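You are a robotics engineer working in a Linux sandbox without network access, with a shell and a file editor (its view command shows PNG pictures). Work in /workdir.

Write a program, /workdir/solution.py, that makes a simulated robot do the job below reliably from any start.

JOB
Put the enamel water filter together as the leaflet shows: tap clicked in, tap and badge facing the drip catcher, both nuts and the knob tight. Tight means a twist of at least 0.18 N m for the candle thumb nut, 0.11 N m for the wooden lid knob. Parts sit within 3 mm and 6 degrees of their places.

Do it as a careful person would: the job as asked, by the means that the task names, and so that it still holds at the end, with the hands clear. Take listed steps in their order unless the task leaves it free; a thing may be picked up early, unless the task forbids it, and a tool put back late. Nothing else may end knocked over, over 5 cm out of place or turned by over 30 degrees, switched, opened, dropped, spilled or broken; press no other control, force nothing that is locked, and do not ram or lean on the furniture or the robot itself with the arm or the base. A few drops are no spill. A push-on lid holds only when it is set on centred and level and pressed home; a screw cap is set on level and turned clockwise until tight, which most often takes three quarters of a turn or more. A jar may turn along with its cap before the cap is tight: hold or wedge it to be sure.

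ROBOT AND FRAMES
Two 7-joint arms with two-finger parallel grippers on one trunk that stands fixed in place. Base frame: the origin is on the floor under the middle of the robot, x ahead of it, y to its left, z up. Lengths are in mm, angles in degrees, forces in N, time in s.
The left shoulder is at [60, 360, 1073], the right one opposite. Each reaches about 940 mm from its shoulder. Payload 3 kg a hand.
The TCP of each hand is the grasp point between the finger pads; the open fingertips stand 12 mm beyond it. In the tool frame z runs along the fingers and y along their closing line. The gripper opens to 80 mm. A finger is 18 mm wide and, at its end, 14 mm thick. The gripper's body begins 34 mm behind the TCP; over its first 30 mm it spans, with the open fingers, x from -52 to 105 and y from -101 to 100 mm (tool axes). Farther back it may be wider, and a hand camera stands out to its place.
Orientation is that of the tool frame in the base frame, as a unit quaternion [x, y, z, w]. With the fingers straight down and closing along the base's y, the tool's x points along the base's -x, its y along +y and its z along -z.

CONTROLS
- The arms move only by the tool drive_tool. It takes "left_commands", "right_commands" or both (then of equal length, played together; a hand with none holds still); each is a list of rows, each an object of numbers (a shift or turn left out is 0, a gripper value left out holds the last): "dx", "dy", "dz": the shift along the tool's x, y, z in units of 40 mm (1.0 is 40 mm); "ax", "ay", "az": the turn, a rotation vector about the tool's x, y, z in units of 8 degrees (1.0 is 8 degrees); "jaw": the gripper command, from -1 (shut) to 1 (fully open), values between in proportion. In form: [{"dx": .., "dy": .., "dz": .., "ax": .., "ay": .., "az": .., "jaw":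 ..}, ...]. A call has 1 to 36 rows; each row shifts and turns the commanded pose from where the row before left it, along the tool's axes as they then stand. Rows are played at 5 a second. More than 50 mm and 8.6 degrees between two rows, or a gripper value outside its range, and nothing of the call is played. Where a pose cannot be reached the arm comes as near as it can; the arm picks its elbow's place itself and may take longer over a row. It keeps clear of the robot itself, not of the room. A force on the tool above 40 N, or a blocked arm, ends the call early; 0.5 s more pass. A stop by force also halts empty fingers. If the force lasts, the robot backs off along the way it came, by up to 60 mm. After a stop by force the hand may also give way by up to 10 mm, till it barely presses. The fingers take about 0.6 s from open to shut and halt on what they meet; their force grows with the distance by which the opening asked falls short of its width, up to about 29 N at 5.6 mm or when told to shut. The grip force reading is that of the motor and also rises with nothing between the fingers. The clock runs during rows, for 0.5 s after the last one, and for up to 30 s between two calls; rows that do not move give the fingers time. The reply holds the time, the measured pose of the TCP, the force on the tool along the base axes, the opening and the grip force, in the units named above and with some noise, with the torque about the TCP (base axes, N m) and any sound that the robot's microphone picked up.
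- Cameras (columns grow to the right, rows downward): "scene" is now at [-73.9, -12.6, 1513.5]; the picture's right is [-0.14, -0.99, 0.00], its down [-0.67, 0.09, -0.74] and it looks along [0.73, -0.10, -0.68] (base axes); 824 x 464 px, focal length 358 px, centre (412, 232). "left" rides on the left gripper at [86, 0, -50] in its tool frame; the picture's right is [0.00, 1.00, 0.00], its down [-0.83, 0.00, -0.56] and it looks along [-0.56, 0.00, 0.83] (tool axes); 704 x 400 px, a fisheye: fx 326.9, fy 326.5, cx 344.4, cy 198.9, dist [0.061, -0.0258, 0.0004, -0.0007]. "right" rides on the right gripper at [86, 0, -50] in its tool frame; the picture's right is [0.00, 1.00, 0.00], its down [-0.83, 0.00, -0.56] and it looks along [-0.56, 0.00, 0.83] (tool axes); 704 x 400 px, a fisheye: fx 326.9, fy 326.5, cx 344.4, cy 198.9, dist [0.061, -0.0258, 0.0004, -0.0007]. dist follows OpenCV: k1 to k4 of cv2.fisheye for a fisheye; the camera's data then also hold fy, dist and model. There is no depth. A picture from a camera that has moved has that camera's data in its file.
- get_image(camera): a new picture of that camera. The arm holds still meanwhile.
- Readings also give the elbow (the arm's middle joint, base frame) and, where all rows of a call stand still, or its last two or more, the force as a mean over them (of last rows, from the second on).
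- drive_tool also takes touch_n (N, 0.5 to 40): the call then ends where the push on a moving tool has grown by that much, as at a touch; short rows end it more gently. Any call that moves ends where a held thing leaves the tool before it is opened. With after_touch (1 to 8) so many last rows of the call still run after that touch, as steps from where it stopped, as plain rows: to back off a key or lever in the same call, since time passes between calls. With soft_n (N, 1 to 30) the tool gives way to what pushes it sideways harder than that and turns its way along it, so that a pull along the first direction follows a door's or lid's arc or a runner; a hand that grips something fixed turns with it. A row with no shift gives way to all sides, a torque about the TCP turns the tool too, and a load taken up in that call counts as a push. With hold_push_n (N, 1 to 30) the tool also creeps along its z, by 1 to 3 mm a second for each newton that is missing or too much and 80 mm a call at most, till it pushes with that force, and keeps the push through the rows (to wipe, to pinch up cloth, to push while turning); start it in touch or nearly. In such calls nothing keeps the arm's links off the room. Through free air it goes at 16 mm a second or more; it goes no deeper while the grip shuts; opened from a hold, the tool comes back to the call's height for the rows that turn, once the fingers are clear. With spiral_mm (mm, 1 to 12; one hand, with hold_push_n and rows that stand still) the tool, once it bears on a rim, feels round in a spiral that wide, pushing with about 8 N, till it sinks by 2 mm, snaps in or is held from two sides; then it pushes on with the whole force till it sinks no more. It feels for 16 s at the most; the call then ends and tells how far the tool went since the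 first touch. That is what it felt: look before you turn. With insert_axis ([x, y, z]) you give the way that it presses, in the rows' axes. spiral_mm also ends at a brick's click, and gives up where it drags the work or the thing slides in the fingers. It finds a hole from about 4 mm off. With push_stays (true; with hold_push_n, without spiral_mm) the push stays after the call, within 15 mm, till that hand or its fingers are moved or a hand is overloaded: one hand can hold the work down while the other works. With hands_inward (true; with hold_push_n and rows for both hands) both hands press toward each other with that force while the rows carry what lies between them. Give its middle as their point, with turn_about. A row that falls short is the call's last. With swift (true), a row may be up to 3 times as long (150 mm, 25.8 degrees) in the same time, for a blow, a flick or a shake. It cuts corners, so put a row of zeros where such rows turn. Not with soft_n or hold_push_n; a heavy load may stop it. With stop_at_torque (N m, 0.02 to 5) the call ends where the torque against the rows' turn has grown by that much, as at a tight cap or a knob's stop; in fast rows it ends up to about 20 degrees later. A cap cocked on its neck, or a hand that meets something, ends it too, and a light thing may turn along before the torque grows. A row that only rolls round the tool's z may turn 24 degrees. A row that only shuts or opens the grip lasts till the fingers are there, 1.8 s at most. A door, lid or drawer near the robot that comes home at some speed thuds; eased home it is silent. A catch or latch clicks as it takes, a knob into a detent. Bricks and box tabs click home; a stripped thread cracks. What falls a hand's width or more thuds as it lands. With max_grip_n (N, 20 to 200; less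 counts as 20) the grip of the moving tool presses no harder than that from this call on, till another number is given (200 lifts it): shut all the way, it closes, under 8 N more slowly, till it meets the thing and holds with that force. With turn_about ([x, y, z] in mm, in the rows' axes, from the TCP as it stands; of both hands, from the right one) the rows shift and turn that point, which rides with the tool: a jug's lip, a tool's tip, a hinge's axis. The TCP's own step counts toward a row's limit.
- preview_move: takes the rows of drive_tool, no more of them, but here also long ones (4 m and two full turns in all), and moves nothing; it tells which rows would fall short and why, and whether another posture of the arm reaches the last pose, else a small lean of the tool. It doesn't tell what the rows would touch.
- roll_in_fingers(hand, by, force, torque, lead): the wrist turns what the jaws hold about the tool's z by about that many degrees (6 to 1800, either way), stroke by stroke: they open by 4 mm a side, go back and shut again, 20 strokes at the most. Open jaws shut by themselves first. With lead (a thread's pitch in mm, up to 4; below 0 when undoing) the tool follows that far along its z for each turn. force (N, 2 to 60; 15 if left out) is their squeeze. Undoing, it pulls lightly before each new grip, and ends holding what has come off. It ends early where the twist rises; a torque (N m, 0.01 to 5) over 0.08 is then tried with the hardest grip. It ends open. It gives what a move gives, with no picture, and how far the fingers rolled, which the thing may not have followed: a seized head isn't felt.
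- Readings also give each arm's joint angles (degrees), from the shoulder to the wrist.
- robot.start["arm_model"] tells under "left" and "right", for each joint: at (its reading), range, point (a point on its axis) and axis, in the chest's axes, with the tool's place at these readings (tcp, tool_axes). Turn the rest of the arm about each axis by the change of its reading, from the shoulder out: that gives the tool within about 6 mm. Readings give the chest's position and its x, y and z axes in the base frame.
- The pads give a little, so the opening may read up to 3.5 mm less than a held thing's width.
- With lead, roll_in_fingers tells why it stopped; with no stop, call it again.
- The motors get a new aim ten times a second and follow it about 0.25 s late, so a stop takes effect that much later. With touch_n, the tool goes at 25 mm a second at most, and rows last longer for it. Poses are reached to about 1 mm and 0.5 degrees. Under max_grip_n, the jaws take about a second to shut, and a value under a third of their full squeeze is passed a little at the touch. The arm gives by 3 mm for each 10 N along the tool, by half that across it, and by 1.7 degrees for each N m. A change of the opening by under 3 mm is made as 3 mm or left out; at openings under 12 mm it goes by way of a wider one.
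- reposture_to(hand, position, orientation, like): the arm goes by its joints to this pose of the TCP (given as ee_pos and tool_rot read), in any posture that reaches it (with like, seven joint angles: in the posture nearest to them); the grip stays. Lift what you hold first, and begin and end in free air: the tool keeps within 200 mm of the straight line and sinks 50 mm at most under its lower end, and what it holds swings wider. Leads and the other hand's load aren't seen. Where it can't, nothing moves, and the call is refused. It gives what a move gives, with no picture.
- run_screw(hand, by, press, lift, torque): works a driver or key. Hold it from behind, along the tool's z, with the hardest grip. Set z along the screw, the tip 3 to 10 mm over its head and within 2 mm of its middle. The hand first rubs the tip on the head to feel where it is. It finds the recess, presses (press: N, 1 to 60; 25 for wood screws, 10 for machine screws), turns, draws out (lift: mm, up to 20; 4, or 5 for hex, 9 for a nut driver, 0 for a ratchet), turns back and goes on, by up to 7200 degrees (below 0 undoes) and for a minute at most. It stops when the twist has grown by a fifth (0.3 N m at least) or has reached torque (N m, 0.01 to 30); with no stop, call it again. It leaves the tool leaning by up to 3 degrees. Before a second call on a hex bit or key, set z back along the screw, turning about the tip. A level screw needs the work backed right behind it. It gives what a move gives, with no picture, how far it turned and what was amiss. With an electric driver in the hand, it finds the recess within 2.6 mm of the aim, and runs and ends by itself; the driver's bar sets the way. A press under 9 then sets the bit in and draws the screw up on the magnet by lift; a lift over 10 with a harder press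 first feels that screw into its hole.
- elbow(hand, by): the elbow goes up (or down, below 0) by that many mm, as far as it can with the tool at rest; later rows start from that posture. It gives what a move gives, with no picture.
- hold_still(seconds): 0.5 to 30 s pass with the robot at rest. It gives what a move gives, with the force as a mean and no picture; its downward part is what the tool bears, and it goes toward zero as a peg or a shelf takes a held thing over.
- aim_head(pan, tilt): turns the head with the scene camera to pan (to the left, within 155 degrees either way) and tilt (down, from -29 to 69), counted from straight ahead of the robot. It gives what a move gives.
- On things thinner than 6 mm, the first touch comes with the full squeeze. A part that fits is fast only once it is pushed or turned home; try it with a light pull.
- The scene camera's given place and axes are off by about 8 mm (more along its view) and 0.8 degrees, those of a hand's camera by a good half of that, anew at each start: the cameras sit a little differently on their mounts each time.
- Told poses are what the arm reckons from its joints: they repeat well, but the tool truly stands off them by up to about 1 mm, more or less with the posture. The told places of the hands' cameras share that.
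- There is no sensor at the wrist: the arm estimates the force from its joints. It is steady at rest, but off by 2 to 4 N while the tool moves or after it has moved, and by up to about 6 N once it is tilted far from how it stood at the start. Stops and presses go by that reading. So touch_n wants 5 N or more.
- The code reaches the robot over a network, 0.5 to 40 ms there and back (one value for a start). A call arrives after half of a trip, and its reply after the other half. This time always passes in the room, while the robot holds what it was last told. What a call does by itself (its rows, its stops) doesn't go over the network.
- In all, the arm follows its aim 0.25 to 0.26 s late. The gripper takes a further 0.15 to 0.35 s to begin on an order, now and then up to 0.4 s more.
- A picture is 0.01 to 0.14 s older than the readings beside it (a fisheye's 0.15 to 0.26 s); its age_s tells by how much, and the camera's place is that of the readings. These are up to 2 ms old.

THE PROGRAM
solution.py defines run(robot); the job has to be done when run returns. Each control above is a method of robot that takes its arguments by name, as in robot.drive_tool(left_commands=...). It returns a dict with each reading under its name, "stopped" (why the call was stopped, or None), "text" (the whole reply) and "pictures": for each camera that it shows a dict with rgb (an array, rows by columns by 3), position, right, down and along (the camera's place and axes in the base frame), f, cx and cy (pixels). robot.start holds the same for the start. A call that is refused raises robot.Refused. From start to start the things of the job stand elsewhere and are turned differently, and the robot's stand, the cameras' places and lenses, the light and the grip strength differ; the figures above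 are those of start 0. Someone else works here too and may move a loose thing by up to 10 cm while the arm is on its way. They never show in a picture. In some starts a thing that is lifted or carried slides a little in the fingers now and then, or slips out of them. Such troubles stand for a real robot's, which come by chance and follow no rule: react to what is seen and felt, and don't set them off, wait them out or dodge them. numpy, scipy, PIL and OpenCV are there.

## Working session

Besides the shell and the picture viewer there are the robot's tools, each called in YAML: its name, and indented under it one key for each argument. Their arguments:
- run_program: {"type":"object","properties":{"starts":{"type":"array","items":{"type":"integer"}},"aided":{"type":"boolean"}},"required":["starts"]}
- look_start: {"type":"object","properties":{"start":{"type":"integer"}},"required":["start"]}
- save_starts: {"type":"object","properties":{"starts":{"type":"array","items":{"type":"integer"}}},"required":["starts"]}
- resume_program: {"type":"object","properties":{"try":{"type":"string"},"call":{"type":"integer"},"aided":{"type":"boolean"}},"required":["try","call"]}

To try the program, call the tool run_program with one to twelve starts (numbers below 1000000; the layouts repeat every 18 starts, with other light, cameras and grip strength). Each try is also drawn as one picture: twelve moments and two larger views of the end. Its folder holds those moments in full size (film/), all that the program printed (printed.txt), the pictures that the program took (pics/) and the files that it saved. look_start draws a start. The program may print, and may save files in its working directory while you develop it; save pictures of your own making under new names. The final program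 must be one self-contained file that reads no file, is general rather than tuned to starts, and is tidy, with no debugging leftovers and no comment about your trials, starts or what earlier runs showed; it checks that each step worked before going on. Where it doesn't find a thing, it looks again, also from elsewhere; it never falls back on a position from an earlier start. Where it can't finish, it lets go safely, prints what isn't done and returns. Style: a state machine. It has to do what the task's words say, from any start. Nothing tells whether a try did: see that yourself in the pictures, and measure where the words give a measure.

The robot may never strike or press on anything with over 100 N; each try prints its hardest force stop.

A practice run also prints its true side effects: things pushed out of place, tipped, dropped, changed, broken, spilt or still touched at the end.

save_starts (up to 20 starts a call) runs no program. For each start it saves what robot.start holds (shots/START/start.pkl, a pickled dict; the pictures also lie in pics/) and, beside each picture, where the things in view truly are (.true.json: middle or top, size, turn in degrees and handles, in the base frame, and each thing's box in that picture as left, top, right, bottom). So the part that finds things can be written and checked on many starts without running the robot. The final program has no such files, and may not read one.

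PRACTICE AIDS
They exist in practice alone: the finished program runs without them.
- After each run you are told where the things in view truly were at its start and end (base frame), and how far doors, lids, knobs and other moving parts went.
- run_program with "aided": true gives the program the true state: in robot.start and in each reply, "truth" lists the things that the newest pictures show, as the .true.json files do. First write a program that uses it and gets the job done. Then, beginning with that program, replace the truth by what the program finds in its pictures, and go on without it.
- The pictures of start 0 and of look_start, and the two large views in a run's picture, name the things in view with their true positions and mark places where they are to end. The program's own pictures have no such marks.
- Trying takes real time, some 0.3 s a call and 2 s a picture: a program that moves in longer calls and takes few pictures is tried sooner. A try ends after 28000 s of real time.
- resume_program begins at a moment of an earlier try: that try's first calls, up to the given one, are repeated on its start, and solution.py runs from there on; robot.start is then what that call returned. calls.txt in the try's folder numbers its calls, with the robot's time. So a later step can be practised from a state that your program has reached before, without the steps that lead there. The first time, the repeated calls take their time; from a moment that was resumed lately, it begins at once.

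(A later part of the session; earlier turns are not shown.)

View /workdir/pics/z.png

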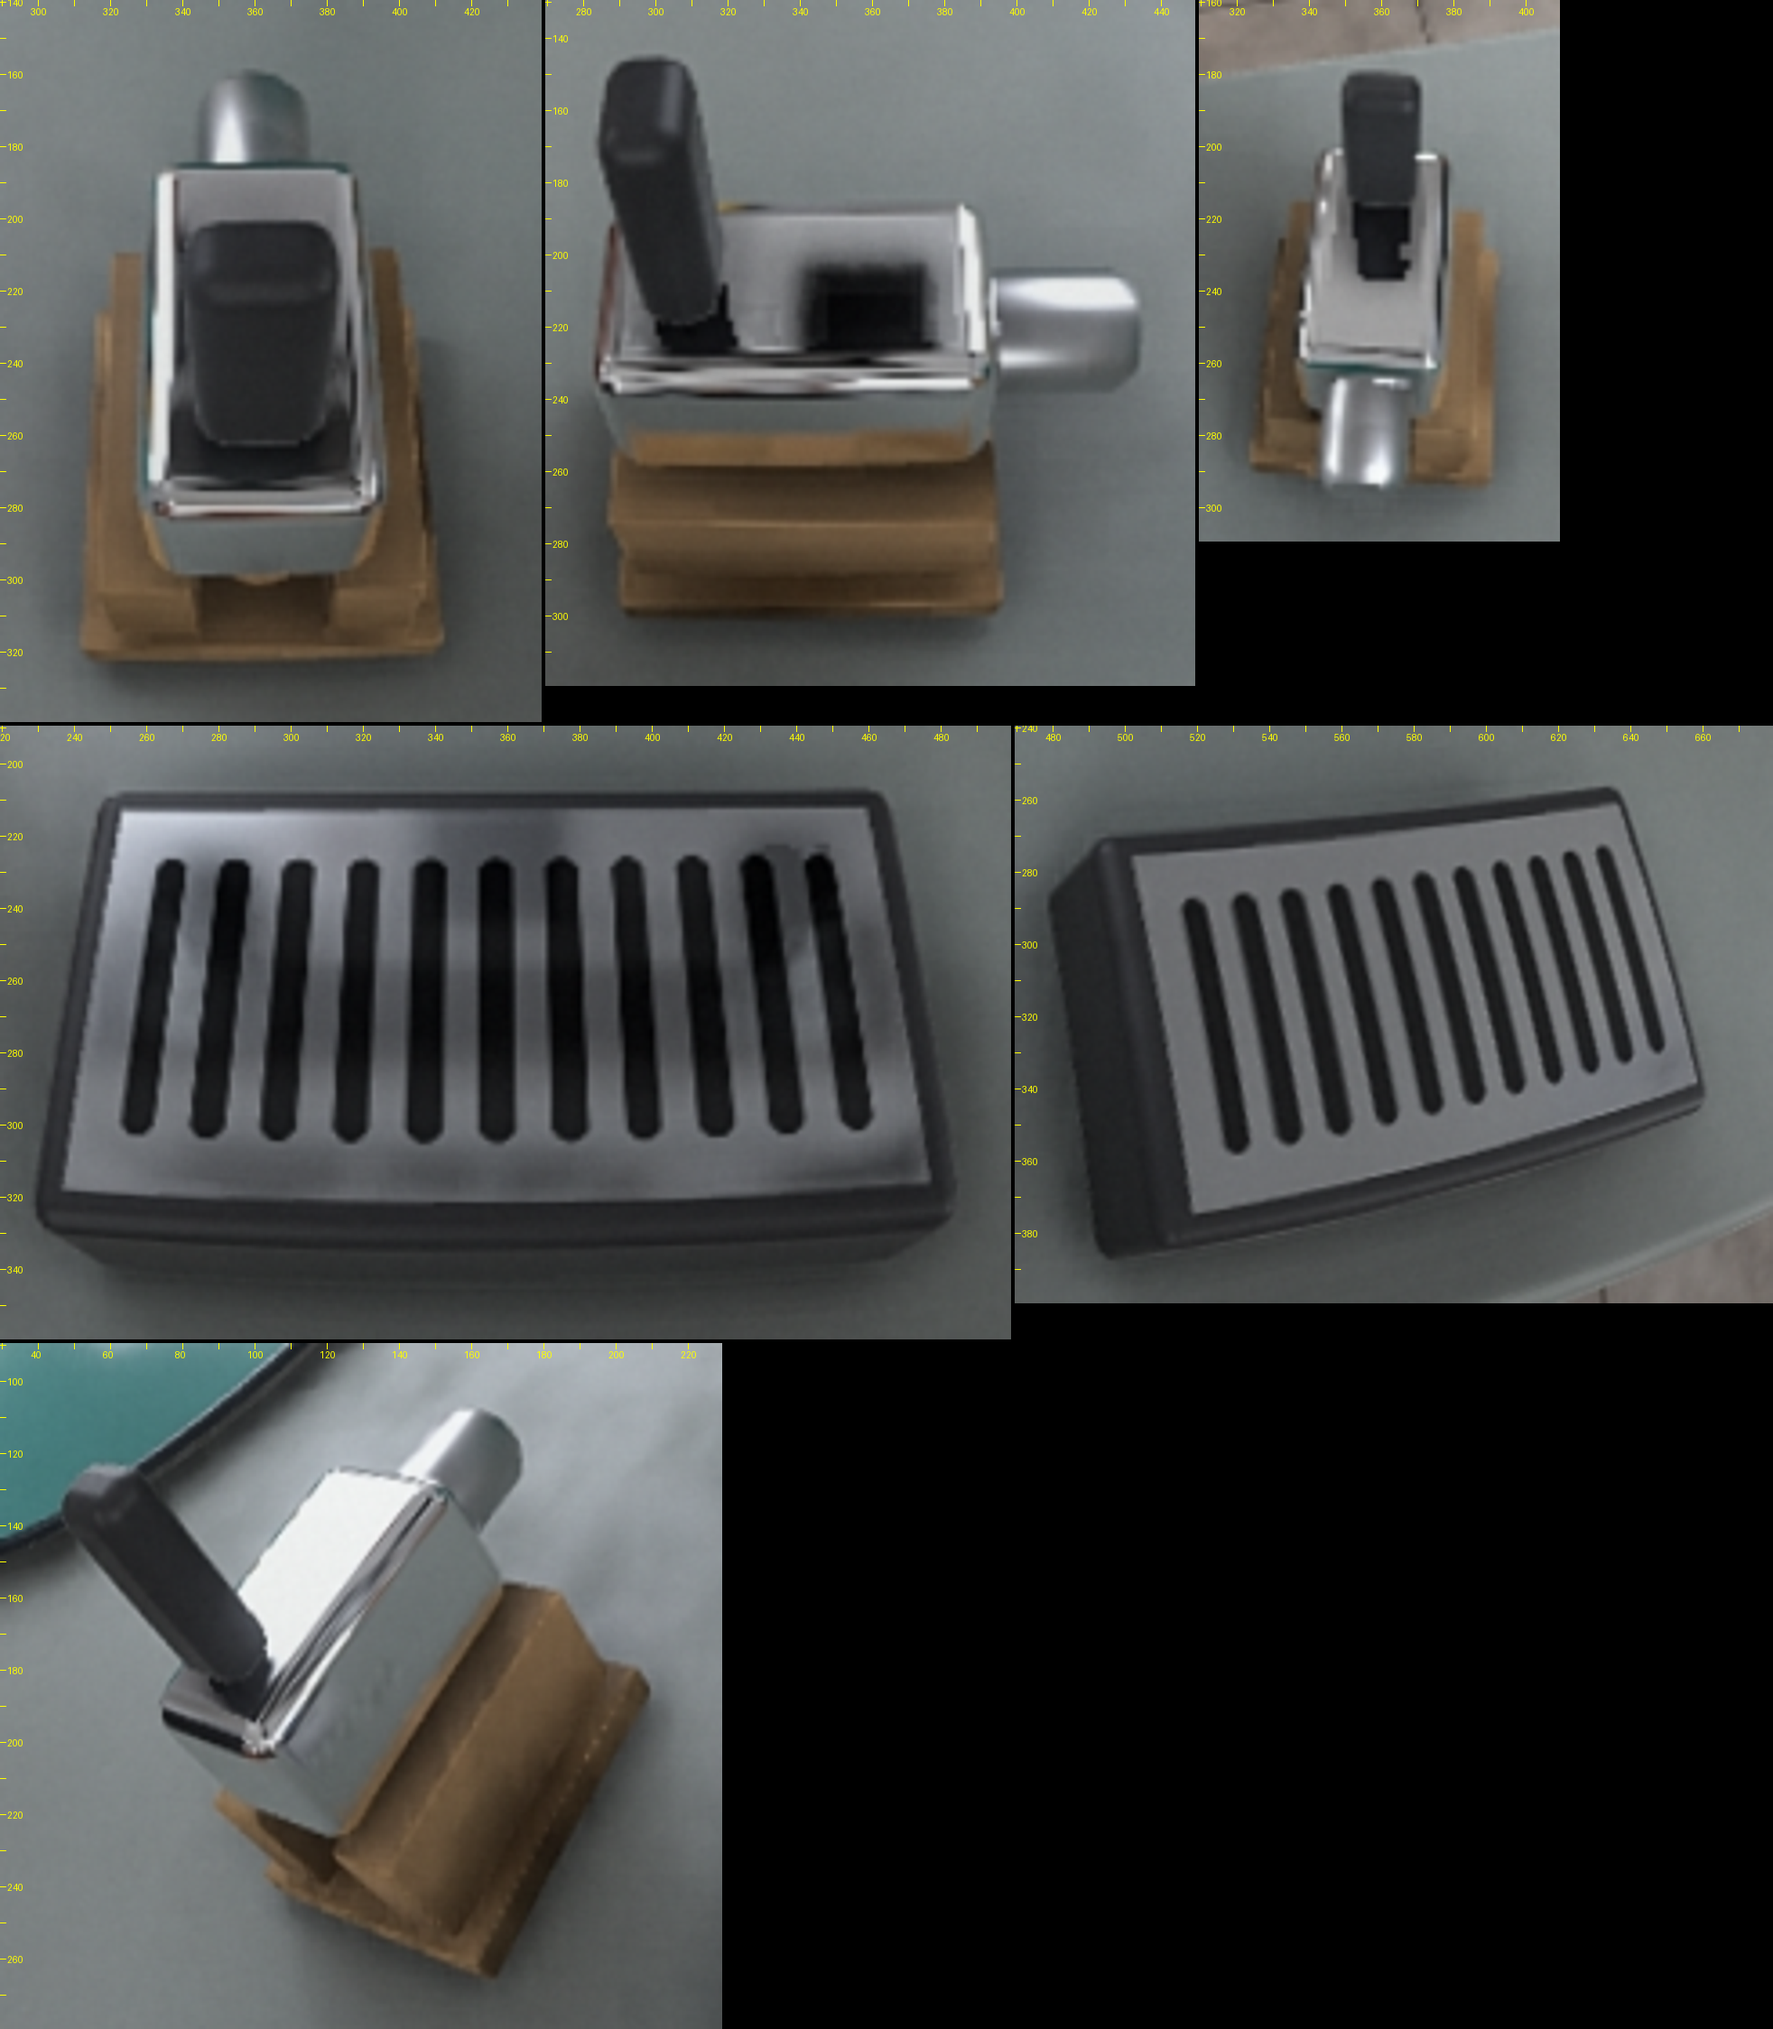

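```bash
cd /workdir; ls; ls runs src dev; cat src/a_geom.py src/b_view.py
```

```text
dev
lay.py
pics
runs
shots
solution.py
src
start0
dev:
ba.py
base.py
e1.py
e2.py
e3.py
e4.py
geo.py
lib.py
m1.pkl
m1.py
m2.py
meas.py
sheet.py
zoom.py

runs:
002_start1
003_start1
004_start1
005_start1
006_start1
006_start8
007_start1

src:
a_geom.py
b_view.py
"""Puts the enamel water filter together, in the order of its leaflet."""
import itertools

import cv2
import numpy as np
from scipy import ndimage
from scipy.spatial.transform import Rotation

X, Y, Z = np.eye(3)


# ---------------------------------------------------------------- geometry

def unit(v):
    v = np.asarray(v, float)
    return v / np.maximum(np.linalg.norm(v, axis=-1, keepdims=True), 1e-12)


def dot(a, b):
    return np.sum(a * b, axis=-1)


def turn(axis, degrees=1.0):
    return Rotation.from_rotvec(np.asarray(axis, float) * degrees, degrees=True).as_matrix()


def wrap(degrees):
    return (degrees + 180.0) % 360.0 - 180.0


def heading(degrees):
    a = np.radians(degrees)
    return np.stack([np.cos(a), np.sin(a), np.zeros_like(a)], axis=-1)


def azimuth(v):
    return np.degrees(np.arctan2(v[1], v[0]))


def flat(v):
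    """Length of v's horizontal part."""
    return float(np.hypot(v[0], v[1]))


def at_height(p, z):
    return np.array([p[0], p[1], z], float)


class Pose:
    """A rigid frame: place p and rotation R."""

    def __init__(self, p, R=None):
        self.p = np.array(p, float)
        self.R = np.eye(3) if R is None else np.array(R, float)

    @classmethod
    def level(cls, p, yaw=0.0):
        return cls(p, turn(Z, yaw))

    def __matmul__(self, other):
        return Pose(self(other.p), self.R @ other.R)

    def __call__(self, points):
        return np.asarray(points, float) @ self.R.T + self.p

    def inverse(self):
        return Pose(-self.R.T @ self.p, self.R.T)

    def shifted(self, shift):
        return Pose(self.p + shift, self.R)

    def nudged(self, step):
        """Shifted by step[:3] and turned by step[3:] about its origin, in the outer axes."""
        return Pose(self.p + step[:3], turn(step[3:]) @ self.R)

    def angle_to(self, other):
        return np.degrees(Rotation.from_matrix(self.R.T @ other.R).magnitude())

    @property
    def yaw(self):
        return azimuth(self.R[:, 0])

    @property
    def tilt(self):
        return np.degrees(np.arccos(np.clip(self.R[2, 2], -1, 1)))


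# ---------------------------------------------------------------- pictures

CAMERA_ON_TOOL = np.array([86.0, 0.0, -50.0])
DARK, LIGHT, RED, BLUE, TEAL, WOOD, PALE, ANY = range(8)
CHANNELS = np.array([[-.33, -.33, -.33], [.33, .33, .33], [1, -.5, -.5], [-.7, -.3, 1],
                     [-1, .6, .4], [1, 0, -1], [1, 0, 0], [0, 0, 0]], np.float32)


class Lens:
    """What has been learnt about one hand camera: its mount and its colour cast."""

    def __init__(self):
        self.mount = np.zeros(6)
        self.gains = np.ones(3, np.float32)


class View:
    """One picture of a hand camera, with the tool's pose and opening at that moment."""

    def __init__(self, picture, lens, tool, opening):
        self.raw = np.asarray(picture["rgb"])
        self.lens, self.tool, self.opening = lens, tool, opening
        u, _, vt = np.linalg.svd(np.array([picture[k] for k in ("right", "down", "along")], float))
        self.told = Pose(picture["position"], (u @ vt).T)
        self.focal = np.array([picture["f"], picture.get("fy", picture["f"])], float)
        self.centre = np.array([picture["cx"], picture["cy"]], float)
        self.dist = np.array(picture["dist"], float)
        self.size = np.array(self.raw.shape[1::-1])

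    @property
    def rgb(self):
        return self.raw.astype(np.float32) * self.lens.gains

    @property
    def pose(self):
        return self.told @ Pose(self.lens.mount[:3], turn(self.lens.mount[3:]))

    def _stretch(self, angle):
        k, a = self.dist, angle * angle
        return 1 + a * (k[0] + a * (k[1] + a * (k[2] + a * k[3])))

    def project(self, points):
        q = self.pose.inverse()(points)
        r = np.maximum(np.hypot(q[..., 0], q[..., 1]), 1e-9)
        angle = np.minimum(np.arctan2(r, q[..., 2]), 1.5)
        return self.centre + self.focal * q[..., :2] * (angle * self._stretch(angle) / r)[..., None]

    def rays(self, pixels):
        xy = (np.asarray(pixels, float) - self.centre) / self.focal
        r = angle = np.linalg.norm(xy, axis=-1)
        for _ in range(8):
            angle = r / self._stretch(angle)
        local = np.concatenate([unit(xy) * np.sin(angle)[..., None], np.cos(angle)[..., None]], -1)
        return local @ self.pose.R.T

    def on_plane(self, pixels, z):
        rays, eye = self.rays(pixels), self.pose.p
        return eye + rays * ((z - eye[2]) / np.minimum(rays[..., 2], -1e-3))[..., None]

    def sample(self, image, pixels):
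        grid = np.asarray(pixels, np.float32)
        rows = grid.reshape(-1, grid.shape[-2], 2)
        out = cv2.remap(image, rows, None, cv2.INTER_LINEAR, borderMode=cv2.BORDER_REPLICATE)
        return out.reshape(grid.shape[:-1] + image.shape[2:])

    def sees(self, points, screens=()):
        """Which points are in the picture, behind no finger and no upright cylinder of screens."""
        points = np.asarray(points, float)
        pixels, eye = self.project(points), self.pose.p
        seen = np.all((pixels > 3) & (pixels < self.size - 4), -1)
        seen &= np.linalg.norm((pixels - self.centre) / self.focal, axis=-1) < 1.08
        to_tool = self.tool.inverse()
        start, span = to_tool(eye), (points - eye) @ self.tool.R
        span = np.where(np.abs(span) < 1e-9, 1e-9, span)
        half = self.opening / 2
        for side in (1, -1):
            for low, high in (([-10.5, half - 1.5, -9], [10.5, half + 17, 13.5]),
                              ([-13, half + 3, -36], [13, half + 30, -5])):
                ends = (np.array([low, high]) * [1, side, 1] - start) / span[..., None, :]
                enter, leave = ends.min(-2).max(-1), ends.max(-2).min(-1)
                seen &= ~((enter < leave) & (enter < 1) & (leave > 0))
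        span = points - eye
        for foot, radius, height in screens:
            off = eye - foot
            a, b = dot(span[..., :2], span[..., :2]) + 1e-9, span[..., :2] @ off[:2]
            root = b * b - a * (off[:2] @ off[:2] - radius ** 2)
            near, far = ((-b + s * np.sqrt(np.maximum(root, 0))) / a for s in (-1, 1))
            slope = np.where(np.abs(span[..., 2]) < 1e-9, 1e-9, span[..., 2])
            low, high = -off[2] / slope, (height - off[2]) / slope
            enter = np.maximum(near, np.minimum(low, high))
            leave = np.minimum(far, np.maximum(low, high))
            seen &= ~((root > 0) & (enter < leave) & (enter < 0.99) & (leave > 0))
        return seen


# ---------------------------------------------------------------- edge models

class Shape:
    """The edges of a part in its own frame.

    An outline lies between two faces and counts where just one of them shows. A mark
    lies on one face. The named colour channel is higher inside the edge than outside.
    """

    def __init__(self):
        self.rows = np.zeros((0, 15))

    def _add(self, points, tangents, first, second, fillet, channel, outline):
        vectors = np.broadcast_arrays(points, unit(tangents), first, second)
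        numbers = np.tile([fillet, channel, outline], (len(points), 1))
        self.rows = np.vstack([self.rows, np.hstack(vectors + (numbers,))])
        return self

    @staticmethod
    def _circle(radius, z, count):
        out = heading(np.arange(count) * 360.0 / count)
        return out * radius + Z * z, np.cross(Z, out), out

    def rim(self, radius, z, up, channel, fillet=0.0, count=48):
        """Outline of a cylinder's upper (up=1) or lower (up=-1) end."""
        points, tangents, out = self._circle(radius - fillet, z - up * fillet, count)
        return self._add(points, tangents, up * Z, out, fillet, channel, True)

    def ring(self, radius, z, outward, channel, fillet=0.0, count=48):
        """A circle seen from above; its outside is outward (1) or inward (-1)."""
        points, tangents, out = self._circle(radius, z, count)
        return self._add(points, tangents, Z, outward * out, fillet, channel, False)

    def band(self, radius, z, outward, channel, count=48):
        """A circle on a cylinder's wall; its outside is above (1) or below (-1)."""
        points, tangents, out = self._circle(radius, z, count)
        return self._add(points, tangents, out, outward * Z, 0.0, channel, False)

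    @staticmethod
    def _line(a, b, step):
        a, b = np.array(a, float), np.array(b, float)
        count = max(2, round(np.linalg.norm(b - a) / step))
        return a + np.outer((np.arange(count) + 0.5) / count, b - a), b - a

    def rod(self, a, b, radius, channel, step=3.0):
        """Both flanks of a round bar."""
        points, tangent = self._line(a, b, step)
        for side in (1, -1):
            self._add(points, side * tangent, 0 * Z, 0 * Z, radius, channel, False)
        return self

    def mark(self, a, b, face, outward, channel, step=3.0):
        return self._add(*self._line(a, b, step), face, outward, 0.0, channel, False)

    def box(self, low, high, channel, fillet=0.0, step=4.0, skip=()):
        """Outline of a box, without the edges of the faces in skip, given as (axis, side)."""
        ends = np.array([np.add(low, fillet), np.subtract(high, fillet)])
        for along, sides in itertools.product(range(3), itertools.product((0, 1), repeat=2)):
            faces = list(zip([k for k in range(3) if k != along], sides))
            if any(face in skip for face in faces):
                continue
            a, b = ends.copy()
            for axis, side in faces:
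                a[axis] = b[axis] = ends[side, axis]
            normals = [np.eye(3)[axis] * (2 * side - 1) for axis, side in faces]
            self._add(*self._line(a, b, step), *normals, fillet, channel, True)
        return self

    def join(self, other, pose=Pose([0, 0, 0])):
        rows = other.rows.copy()
        rows[:, :12] = (rows[:, :12].reshape(-1, 3) @ pose.R.T).reshape(-1, 12)
        rows[:, :3] += pose.p
        self.rows = np.vstack([self.rows, rows])
        return self

    def contour(self, eye):
        """Points, outward normals and channels of the edges as seen from eye (own frame)."""
        points, tangents, first, second = (self.rows[:, k:k + 3] for k in (0, 3, 6, 9))
        fillet, channel, outline = self.rows[:, 12], self.rows[:, 13], self.rows[:, 14] > 0
        sight = unit(eye - points)
        a, b = dot(first, sight), dot(second, sight)
        shown = np.where(outline, a * b < 0, (a > 0.12) | ~first.any(1))
        normals = unit(np.cross(tangents, sight))
        hint = np.where(outline[:, None], first + second, second)
        normals *= np.where(dot(normals, hint) < 0, -1, 1)[:, None]
        across = np.cross(tangents, normals)
        lean = fillet / np.maximum(np.abs(dot(across, eye - points)), fillet + 1e-6)
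        across *= np.sign(dot(across, sight))[:, None]
        touch = normals * np.sqrt(1 - lean ** 2)[:, None] + across * lean[:, None]
        points = points + touch * fillet[:, None]
        return points[shown], normals[shown], channel[shown].astype(int)


class Match:
    """The edges of a shape found in one view, each within reach pixels of its model point."""

    def __init__(self, shape, pose, view, reach, screens=()):
        points, normals, channel = shape.contour(pose.inverse()(view.pose.p))
        seen = view.sees(pose(points), screens)
        points, normals, channel = points[seen], normals[seen], channel[seen]
        self.view, self.expected = view, len(points)
        self.points, self.pixels, self.normals = np.zeros((0, 3)), np.zeros((0, 2)), np.zeros((0, 2))
        if not self.expected:
            return
        pixels = view.project(pose(points))
        along = np.cross(normals @ pose.R.T, unit(pose(points) - view.pose.p))
        tangent = unit(view.project(pose(points) + 0.1 * along) - pixels)
        outward = tangent[:, ::-1] * [1, -1]
        outward *= np.sign(dot(outward, view.project(pose(points + 0.1 * normals)) - pixels))[:, None]
        steps = np.arange(-reach - 2.0, reach + 2.1, 0.5)
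        line = pixels[:, None] + steps[None, :, None] * outward[:, None]
        rgb = view.rgb
        colours = np.mean([view.sample(rgb, line + s * tangent[:, None]) for s in (-1, 0, 1)], 0)
        fall = -2 * ndimage.gaussian_filter1d(colours, 1.4, axis=1, order=1, mode="nearest")
        strength = np.where((channel == ANY)[:, None], np.linalg.norm(fall, axis=2) / 1.7,
                            dot(fall, CHANNELS[channel][:, None]))
        score = strength * np.exp(-0.5 * (steps / (reach + 1.0)) ** 2)
        peaks = (strength >= np.roll(strength, 1, 1)) & (strength >= np.roll(strength, -1, 1))
        score[~peaks | (np.abs(steps) > reach)] = 0
        best, each = np.clip(score.argmax(1), 1, len(steps) - 2), np.arange(len(points))
        before, peak, after = (strength[each, best + k] for k in (-1, 0, 1))
        offset = steps[best] + 0.25 * (before - after) / np.minimum(before - 2 * peak + after, -1e-6)
        found = (score.max(1) > 0) & (peak > 1.5 + 0.012 * colours.mean((1, 2)))
        self.points, self.normals = points[found], outward[found]
        self.pixels = (pixels + offset[:, None] * outward)[found]

    def errors(self, pose):
        return dot(self.view.project(pose(self.points)) - self.pixels, self.normals)

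    def slopes(self, pose, about):
        """How the errors change as the shape is nudged: shifted, and turned about a point."""
        points = pose(self.points)
        pixels = self.view.project(points[:, None] + 0.01 * np.vstack([np.zeros(3), np.eye(3)]))
        shift = dot(pixels[:, 1:] - pixels[:, :1], self.normals[:, None]) / 0.01
        return np.hstack([shift, np.radians(np.cross(points - about, shift))])


class Fit:
    """A fitted pose; support is the share of the expected edge points that lie on an edge."""

    def __init__(self, pose, matches):
        self.pose = pose
        self.expected = sum(m.expected for m in matches)
        self.hits = sum(int(np.sum(np.abs(m.errors(pose)) < 1.2)) for m in matches)
        self.support = self.hits / max(self.expected, 1)


def robust_step(slopes, errors, scale, values, spread):
    """One Gauss-Newton step that makes little of errors beyond scale."""
    weighted = slopes / (1 + (errors / scale) ** 2)[:, None]
    prior = 1 / np.asarray(spread, float) ** 2
    return -np.linalg.solve(weighted.T @ slopes + np.diag(prior), weighted.T @ errors + prior * values)


SLIDE = (50, 50, 0, 0, 0, 0)
SLIDE_TURN = (50, 50, 0, 0, 0, 50)


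def fit(shape, pose, views, spread=SLIDE, reaches=(10, 5, 2.5, 2), screens=()):
    """Moves pose until the shape's edges lie on those of the views.

    spread tells how far each shift (mm) and turn (degrees) is likely to go; 0 holds it.
    """
    free, step, matches = np.flatnonzero(spread), np.zeros(6), []
    for reach in reaches:
        matches = [Match(shape, pose.nudged(step), view, reach, screens) for view in views]
        if sum(len(m.points) for m in matches) < 6:
            break
        for scale in (reach, reach / 2, reach / 4, reach / 4):
            moved = pose.nudged(step)
            slopes = np.vstack([m.slopes(moved, moved.p) for m in matches])[:, free]
            errors = np.concatenate([m.errors(moved) for m in matches])
            step[free] += robust_step(slopes, errors, scale, step[free], np.array(spread)[free])
    return Fit(pose.nudged(step), matches)
```

```bash
cd /workdir; cat dev/lib.py dev/base.py dev/meas.py dev/m1.py dev/m2.py dev/geo.py lay.py
```

```text
import glob,json,os,sys,pickle
for f in sorted(glob.glob('/workdir/src/[a-d]_*.py')): exec(compile(open(f).read(),f,'exec'))
from PIL import Image
CAMR=np.array([[0,1,0],[-0.8274,0,-0.5616],[-0.5616,0,0.8274]]).T
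def loadview(p,lens,opening=80):
    c=json.load(open(p.replace('.png','.json'))); c['rgb']=np.array(Image.open(p).convert('RGB'))
    v=View(c,lens,None,opening); R=v.told.R@CAMR.T
    v.tool=Pose(v.told.p-R@CAMERA_ON_TOOL,R); v.name=p
    return v
def draw(v,items,sc=3,crop=True,pad=25,screens=()):
    im=cv2.resize(v.raw,None,fx=sc,fy=sc,interpolation=cv2.INTER_CUBIC); allp=[]
    for shape,pose in items:
        pts,_,_=shape.contour(pose.inverse()(v.pose.p)); pts=pose(pts); pts=pts[v.sees(pts,screens)]
        if not len(pts): continue
        px=v.project(pts); allp.append(px)
        for p in px: cv2.circle(im,tuple(np.round(((p+.5)*sc-.5)*16).astype(int)),18,(255,255,0),-1,cv2.LINE_AA,4)
    if crop and allp:
        a=np.vstack(allp); lo=np.maximum(a.min(0)-pad,0).astype(int)*sc; hi=(a.max(0)+pad).astype(int)*sc
        im=im[lo[1]:hi[1],lo[0]:hi[0]]
    return im[::-1,::-1]
def sheet(ims,out='/workdir/pics/o.png',W=2000):
    x=y=h=0;pos=[]
    for c in ims:
        if x+c.shape[1]>W and x: x=0;y+=h+4;h=0
        pos.append((x,y));x+=c.shape[1]+4;h=max(h,c.shape[0])
    S=np.zeros((y+h,max(p[0]+c.shape[1] for p,c in zip(pos,ims)),3),np.uint8)
    for p,c in zip(pos,ims):S[p[1]:p[1]+c.shape[0],p[0]:p[0]+c.shape[1]]=c
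    Image.fromarray(S).save(out)
np.set_printoptions(suppress=True,precision=2,linewidth=170)
import numpy as np, cv2, json, pickle
from scipy.spatial.transform import Rotation as Rot

def unit(v):
    v=np.asarray(v,float); return v/np.linalg.norm(v,axis=-1,keepdims=True)
def Rz(d): return Rot.from_euler('z',d,degrees=True).as_matrix()
def Ry(d): return Rot.from_euler('y',d,degrees=True).as_matrix()
def Rx(d): return Rot.from_euler('x',d,degrees=True).as_matrix()
DOWN=np.diag([-1.,1.,-1.])
def down(yaw=0,pitch=0):
    return Rz(yaw)@Ry(-pitch)@DOWN
CAM=np.array([86.,0,-50])

class Arm:
    def __init__(s,robot,name):
        s.r=robot; s.n=name; s.last=robot.start
        s.p=np.array(robot.start[name+'_ee_pos'],float); s.R=Rot.from_quat(robot.start[name+'_tool_rot']).as_matrix()
    def sync(s,rep):
        s.last=rep
        s.p=np.array(rep[s.n+'_ee_pos'],float); s.R=Rot.from_quat(rep[s.n+'_tool_rot']).as_matrix()
    def rows(s,p,R,step=40,astep=7,p0=None,R0=None):
        p0=s.p if p0 is None else p0; R0=s.R if R0 is None else R0
        p=np.array(p,float)
        rv=Rot.from_matrix(R0.T@R).as_rotvec()
        n=max(1,int(np.ceil(max(np.linalg.norm(p-p0)/step,np.degrees(np.linalg.norm(rv))/astep))))
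        out=[];Rc=R0
        for i in range(n):
            d=Rc.T@(p-p0)/n/40; a=np.degrees(rv)/n/8
            out.append(dict(dx=d[0],dy=d[1],dz=d[2],ax=a[0],ay=a[1],az=a[2]))
            Rc=Rc@Rot.from_rotvec(rv/n).as_matrix()
        return [{k:float(v) for k,v in r.items()} for r in out]
    def drive(s,rows,**kw):
        for i in range(0,len(rows),36):
            rep=s.r.drive_tool(**{s.n+'_commands':rows[i:i+36]},**kw)
            s.sync(rep)
            if rep['stopped']: print('stopped',rep['stopped']); break
        return rep
    def go(s,p,R=None,step=40,astep=7,**kw):
        R=s.R if R is None else R
        rep=s.drive(s.rows(p,R,step,astep)+[{}],**kw)
        print(s.n,'go',np.round(p,1),'->',s.p,'angerr %.1f'%np.degrees(Rot.from_matrix(R.T@s.R).magnitude()),rep[s.n+'_joint angles'],rep[s.n+'_ft_force'])
        return rep
    def jaw(s,w,n=3,**kw):
        return s.drive([{'jaw':float(np.clip(w/40-1,-1,1))}]+[{}]*n,**kw)
    def cam_to(s,c,R):
        return s.go(np.array(c,float)-R@CAM,R)
    def pic(s):
        rep=s.r.get_image(camera=s.n)
        return rep['pictures'][s.n]
def reach(name,p,R):
    A=np.array(p,float)-207*R[:,2]-np.array([60,360 if name=='left' else -360,1073])
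    a=A@R[:,2]; b=np.sqrt(A@A-a*a)
    return np.hypot(a,b-88)
def look(arm,t,dist,yaw,pitch,elev=None,safe=None):
    R=down(yaw,pitch)
    e=np.radians(56-pitch if elev is None else elev)
    c=np.array(t,float)-dist*(Rz(yaw)@[np.cos(e),0,-np.sin(e)])
    p=c-R@CAM
    print('look',t,dist,yaw,pitch,'tcp',p.round(),'reach',reach(arm.n,p,R).round())
    if reach(arm.n,p,R)>715: print('skip'); return
    if safe:
        arm.go([arm.p[0],arm.p[1],max(safe,arm.p[2])]); arm.go([p[0],p[1],max(safe,p[2])],R)
    arm.go(p,R); return arm.pic()
from lib import *
def allpts(shape,eye):
    rows=shape.rows; points,tangents,first,second=(rows[:,k:k+3] for k in (0,3,6,9))
    fillet,outline=rows[:,12],rows[:,14]>0
    sight=unit(eye-points); normals=unit(np.cross(tangents,sight))
    hint=np.where(outline[:,None],first+second,second)
    normals*=np.where(dot(normals,hint)<0,-1,1)[:,None]
    across=np.cross(tangents,normals)
    lean=fillet/np.maximum(np.abs(dot(across,eye-points)),fillet+1e-6)
    across*=np.sign(dot(across,sight))[:,None]
    return points+(normals*np.sqrt(1-lean**2)[:,None]+across*lean[:,None])*fillet[:,None]
def joint(P,free,objs,views,lenses,reaches,intr=False,prior={},vs=0.4,far=520,quiet=False):
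    P0=dict(P); nf=len(free); nl=len(lenses); LP=10
    for v in views:
        if not hasattr(v,'off'): v.off=np.zeros(6); v.told0=v.told; v.base=(v.focal.copy(),v.centre.copy(),v.dist.copy())
    for l in lenses:
        if not hasattr(l,'intr'): l.intr=np.zeros(4)
    def setv(v):
        v.told=v.told0.nudged(v.off); i=getattr(v.lens,'intr',np.zeros(4)); v.focal=v.base[0]+i[0]; v.centre=v.base[1]+i[1:3]; v.dist=v.base[2]+[i[3]/100,0,0,0]
    N=nf+LP*nl+6*len(views)
    spread=np.concatenate([[prior.get(n,10) for n in free]]+[[10,10,10,2,2,2]+[5 if intr else 1e-5]*4]*nl+[[vs+1e-5]*3+[vs/10+1e-6]*3]*len(views))
    for reach in reaches:
        M={}
        for n,f in objs.items():
            s,p=f(P); M[n]=[]
            for v in views:
                if np.linalg.norm(v.pose.p-p.p)>far: continue
                m=Match(s,p,v,reach,getattr(f,'screens',()))
                if len(m.points)<6 or (reach<4 and (np.abs(m.errors(p))<2).sum()<0.35*m.expected): continue
                a=allpts(s,p.inverse()(v.pose.p)); m.idx=np.linalg.norm(a[None]-m.points[:,None],axis=2).argmin(1); M[n].append(m)
        for scale in (reach,reach/2,reach/4,reach/4):
            J=[];Er=[]
            for n,f in objs.items():
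                s,p=f(P); var={}
                for k,a in enumerate(free):
                    P[a]+=.01; s2,p2=f(P); P[a]-=.01
                    if s2.rows.shape==s.rows.shape and (np.abs(s2.rows-s.rows).max()>1e-6 or np.abs(p2.p-p.p).max()>1e-6 or np.abs(p2.R-p.R).max()>1e-7): var[k]=(s2,p2)
                for m in M[n]:
                    v=m.view; m.points=allpts(s,p.inverse()(v.pose.p))[m.idx]; e=m.errors(p); S=m.slopes(p,v.pose.p)
                    j=np.zeros((len(e),N))
                    for k,(s2,p2) in var.items(): j[:,k]=dot(p2(allpts(s2,p2.inverse()(v.pose.p))[m.idx])-p(m.points),S[:,:3])/.01
                    if v.lens in lenses:
                        o=nf+LP*lenses.index(v.lens); j[:,o:o+3]=-S[:,:3]@v.told.R; j[:,o+3:o+6]=-S[:,3:]@v.told.R
                        if intr:
                            for k in range(4):
                                v.lens.intr[k]+=.01; setv(v); j[:,o+6+k]=(m.errors(p)-e)/.01; v.lens.intr[k]-=.01
                            setv(v)
                    o=nf+LP*nl+6*views.index(v); j[:,o:o+6]=-S
                    J.append(j);Er.append(e)
            x=np.concatenate([[P[a]-P0[a] for a in free]]+[np.r_[l.mount,l.intr] for l in lenses]+[v.off for v in views])
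            x=x+robust_step(np.vstack(J),np.concatenate(Er),scale,x,spread)
            for k,a in enumerate(free):P[a]=P0[a]+x[k]
            for k,l in enumerate(lenses): l.mount=x[nf+LP*k:][:6].copy(); l.intr=x[nf+LP*k+6:][:4].copy()
            for k,v in enumerate(views): v.off=x[nf+LP*nl+6*k:][:6].copy(); setv(v)
    if quiet: return
    for n,f in objs.items(): print('  %-4s'%n,' '.join('%s:%d/%.2f'%(os.path.basename(m.view.name)[:3],len(m.points),np.median(np.abs(m.errors(f(P)[1])))) for m in M[n]))
    print({n:round(float(P[n]),2) for n in free}); print([(l.mount,l.intr) for l in lenses])
    return M
def puck(R,H,ch,f,hole=None):
    s=Shape().rim(R,H,1,ch,f).rim(R,0,-1,ch,f)
    if hole: s.ring(hole,H,-1,ch,count=16)
    return s
from meas import *
LL,LR=Lens(),Lens()
VL=[loadview(f,LL) for f in sorted(glob.glob('../runs/004_start1/pics/*left.png'))]
VR=[loadview(f,LR) for f in sorted(glob.glob('../runs/004_start1/pics/*right.png'))]
LL.mount[:3]=[-.6,-5,2]; LR.mount[:3]=[-4.4,-2.5,0]
P=dict(sR=16,sH=10,sf=1,sh=5,nR=15,nH=14,nf=1,nh=4.5,cR=22.5,cH=72,cf=1,ch=5,cz=66,pR=83,pZ=117.5,pr=2.5,lR=85,lZ=9,lr=2,kR=16,kH=22,kf=2)
pos=dict(s0=(583,-61),s1=(674,-234),n0=(585,23),n1=(635,-373),c0=(738,-372),c1=(627,-134),t=(818,308),h=(833,-172),l=(745,581),k=(866,-330))
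for n,(x,y) in pos.items(): P[n+'x']=x;P[n+'y']=y
def at(n): return Pose([P[n+'x'],P[n+'y'],730])
O={}
for n in('s0','s1'):O[n]=lambda P,n=n:(puck(P['sR'],P['sH'],RED,P['sf'],P['sh']),at(n))
for n in('n0','n1'):O[n]=lambda P,n=n:(puck(P['nR'],P['nH'],BLUE,P['nf'],P['nh']),at(n))
for n in('c0','c1'):O[n]=lambda P,n=n:(Shape().rim(P['cR'],P['cH'],1,BLUE,P['cf']).rim(P['cR'],P['cz'],-1,BLUE,P['cf']).rim(P['cR'],0,-1,BLUE,P['cf']).ring(P['ch'],P['cH'],-1,BLUE,count=16),at(n))
for n in('t','h'):O[n]=lambda P,n=n:(Shape().ring(P['pR'],P['pZ'],1,DARK,P['pr'],90).ring(P['pR'],P['pZ'],-1,DARK,P['pr'],90),at(n))
O['l']=lambda P:(Shape().ring(P['lR'],P['lZ'],1,DARK,P['lr'],90),at('l'))
O['k']=lambda P:(puck(P['kR'],P['kH'],WOOD,P['kf']),at('k'))
xy=[n+a for n in pos for a in 'xy']
joint(P,[],O,VL+VR,[LL,LR],[12,8,5],quiet=True)
joint(P,xy,O,VL+VR,[LL,LR],[5,3],quiet=True)
dims=[k for k in P if k not in xy]
joint(P,xy+dims,O,VL+VR,[LL,LR],[4,3,2,2])
for v in VL+VR: print(os.path.basename(v.name),v.off)
pickle.dump((P,LL,LR,VL,VR),open('m1.pkl','wb'))
joint(P,xy+dims,O,VL+VR,[LL,LR],[2,2],intr=True)
from meas import *
P,LL,LR,VL,VR=pickle.load(open('m1.pkl','rb'))
V={os.path.basename(v.name)[:3]:v for v in VL[1:]+VR[1:]}
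def tri(*obs):
    A=np.zeros((3,3));b=np.zeros(3)
    for n,u,w in obs:
        v=V[n];r=v.rays([703-u,399-w]);M=np.eye(3)-np.outer(r,r);A+=M;b+=M@v.pose.p
    p=np.linalg.solve(A,b); return p
def onp(n,u,w,o,nrm):
    v=V[n];r=v.rays([703-u,399-w]); return v.pose.p+r*dot(o-v.pose.p,nrm)/dot(r,nrm)
if __name__=='__main__':
  S=Pose.level([768.5,41,730],3).inverse()
  for n,a,b in (('oFL',(223.5,368.5),(291.2,351.5)),('oFR',(538.5,346.5),(516.5,249.5)),('oBL',(259.5,264.2),(249.2,216.5)),('oBR',(476.2,255.5),(445.5,149.5)),('iFL',(241.2,358.2),(299.5,334.8)),('iFR',(520.5,340.2),(503.2,243.8)),('iBL',(268.2,269.8),(261.8,220.8)),('iBR',(469.8,260.8),(442.2,158.8)),('arm',(343.8,371.2),(383.8,312.8)),('cornerFR',(634,348),(581.5,232))):
    print(n,S(tri(('080',*a),('075',*b))))
  H=Pose.level([833.07,-172.5,730],-2).inverse()
  print('rod',H(tri(('092',275.9,227.8),('087',301.4,243),('097',322.2,81.4))),H(tri(('092',442,256.3),('087',414.5,247))))
  print('foot',H(tri(('092',300.8,324.9),('087',315.9,287))),H(tri(('092',415,347.2),('087',399.7,291.2))))
  # tap side view
  T=Pose.level([615,412,730],-14); n=T.R[:,1]
  for nm,u,w,y in (('stem top',420,166,0),('stem bot',420,207.5,0),('stem tip',448,186,0),('lever top',289,62,0),('lever l',274,75,-4),('lever r',304.5,75,0),('body tl',262,178,-11),('body tr',399,178,-11),('body bl',271,229,-11),('rest bl',266,307.5,-22),('rest br',406,307.5,-22),('rest tl',264,297,-22),('rail l',262,246,-15),('rail r',403,246,-15)):
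    print(nm,T.inverse()(onp('033',u,w,T([0,y,0]),n)))
  K=Pose.level([816.72,307.74,730],-16).inverse()
  print('socket',K(tri(('061',353.5,201),('066',359.5,262),('009',429,62),('038',314,28))))
  L=Pose([744.42,580.75,730]); n=heading(30)
  for nm,u,w in (('stud top',362.5,159),('boss top',362.5,199),('boss l',318.5,199),('boss r',407,199),('stud l',347,180),('stud r',378,180)): print(nm,L.inverse()(onp('052',u,w,L.p,n)))
  for nm,u,w in (('stud top',360.5,120),('boss top',360,147),('boss bot',333,177),('boss bot',387,177)): print(nm,L.inverse()(onp('047',u,w,L.p,n)))
import numpy as np, cv2, json
from PIL import Image
def load(p):
    c=json.load(open(p.replace('.png','.json')))
    c={k:(np.array(v) if isinstance(v,list) else v) for k,v in c.items()}
    c['rgb']=np.array(Image.open(p).convert('RGB'))
    return c
def axes(c): return np.array([c['right'],c['down'],c['along']])
def proj(c,P):
    q=(np.asarray(P,float)-c['position'])@axes(c).T
    if c.get('model')=='fisheye':
        r=np.hypot(q[...,0],q[...,1]); t=np.arctan2(r,q[...,2]); k=c['dist']; t2=t*t
        d=t*(1+t2*(k[0]+t2*(k[1]+t2*(k[2]+t2*k[3]))))/np.maximum(r,1e-9)
        return np.stack([c['cx']+c['f']*q[...,0]*d,c['cy']+c['fy']*q[...,1]*d],-1)
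    return np.stack([c['cx']+c['f']*q[...,0]/q[...,2],c['cy']+c['f']*q[...,1]/q[...,2]],-1)
def ray(c,uv):
    uv=np.asarray(uv,float)
    x=(uv[...,0]-c['cx'])/c['f']; y=(uv[...,1]-c['cy'])/c.get('fy',c['f'])
    if c.get('model')=='fisheye':
        d=np.hypot(x,y); t=d.copy(); k=c['dist']
        for _ in range(12):
            t2=t*t; t=d/(1+t2*(k[0]+t2*(k[1]+t2*(k[2]+t2*k[3]))))
        s=np.sin(t)/np.maximum(d,1e-9); q=np.stack([x*s,y*s,np.cos(t)],-1)
    else:
        q=np.stack([x,y,np.ones_like(x)],-1); q/=np.linalg.norm(q,axis=-1,keepdims=True)
    return q@axes(c)
def onz(c,uv,z):
    r=ray(c,uv); return c['position']+r*((z-c['position'][2])/r[...,2])[...,None]
def tri(obs):
    A=np.zeros((3,3));b=np.zeros(3)
    for c,uv in obs:
        r=ray(c,uv);M=np.eye(3)-np.outer(r,r);A+=M;b+=M@c['position']
    P=np.linalg.solve(A,b)
    return P,[np.round(proj(c,P)-uv,1) for c,uv in obs]
import json,glob,pickle,sys
import numpy as np
for s in range(18):
    T={}
    for c in ['scene','left','right']:
        for t in json.load(open(f'shots/{s}/pics/000_{c}.true.json'))['things']:
            T[(t['name'],tuple(t['centre']))]=t
    d=pickle.load(open(f'shots/{s}/start.pkl','rb'))
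    print('---',s,d['left_ee_pos'],d['right_ee_pos'],d['head pan, tilt'], d['chest position'])
    for k in sorted(T):
        t=T[k]; print('   %-20s'%t['name'],t['centre'],t['size'],t['yaw'],t['tilt'],t['foot_top_z'], {a:b for a,b in t.items() if a not in('name','centre','size','yaw','tilt','foot_top_z','box')} or '')
```

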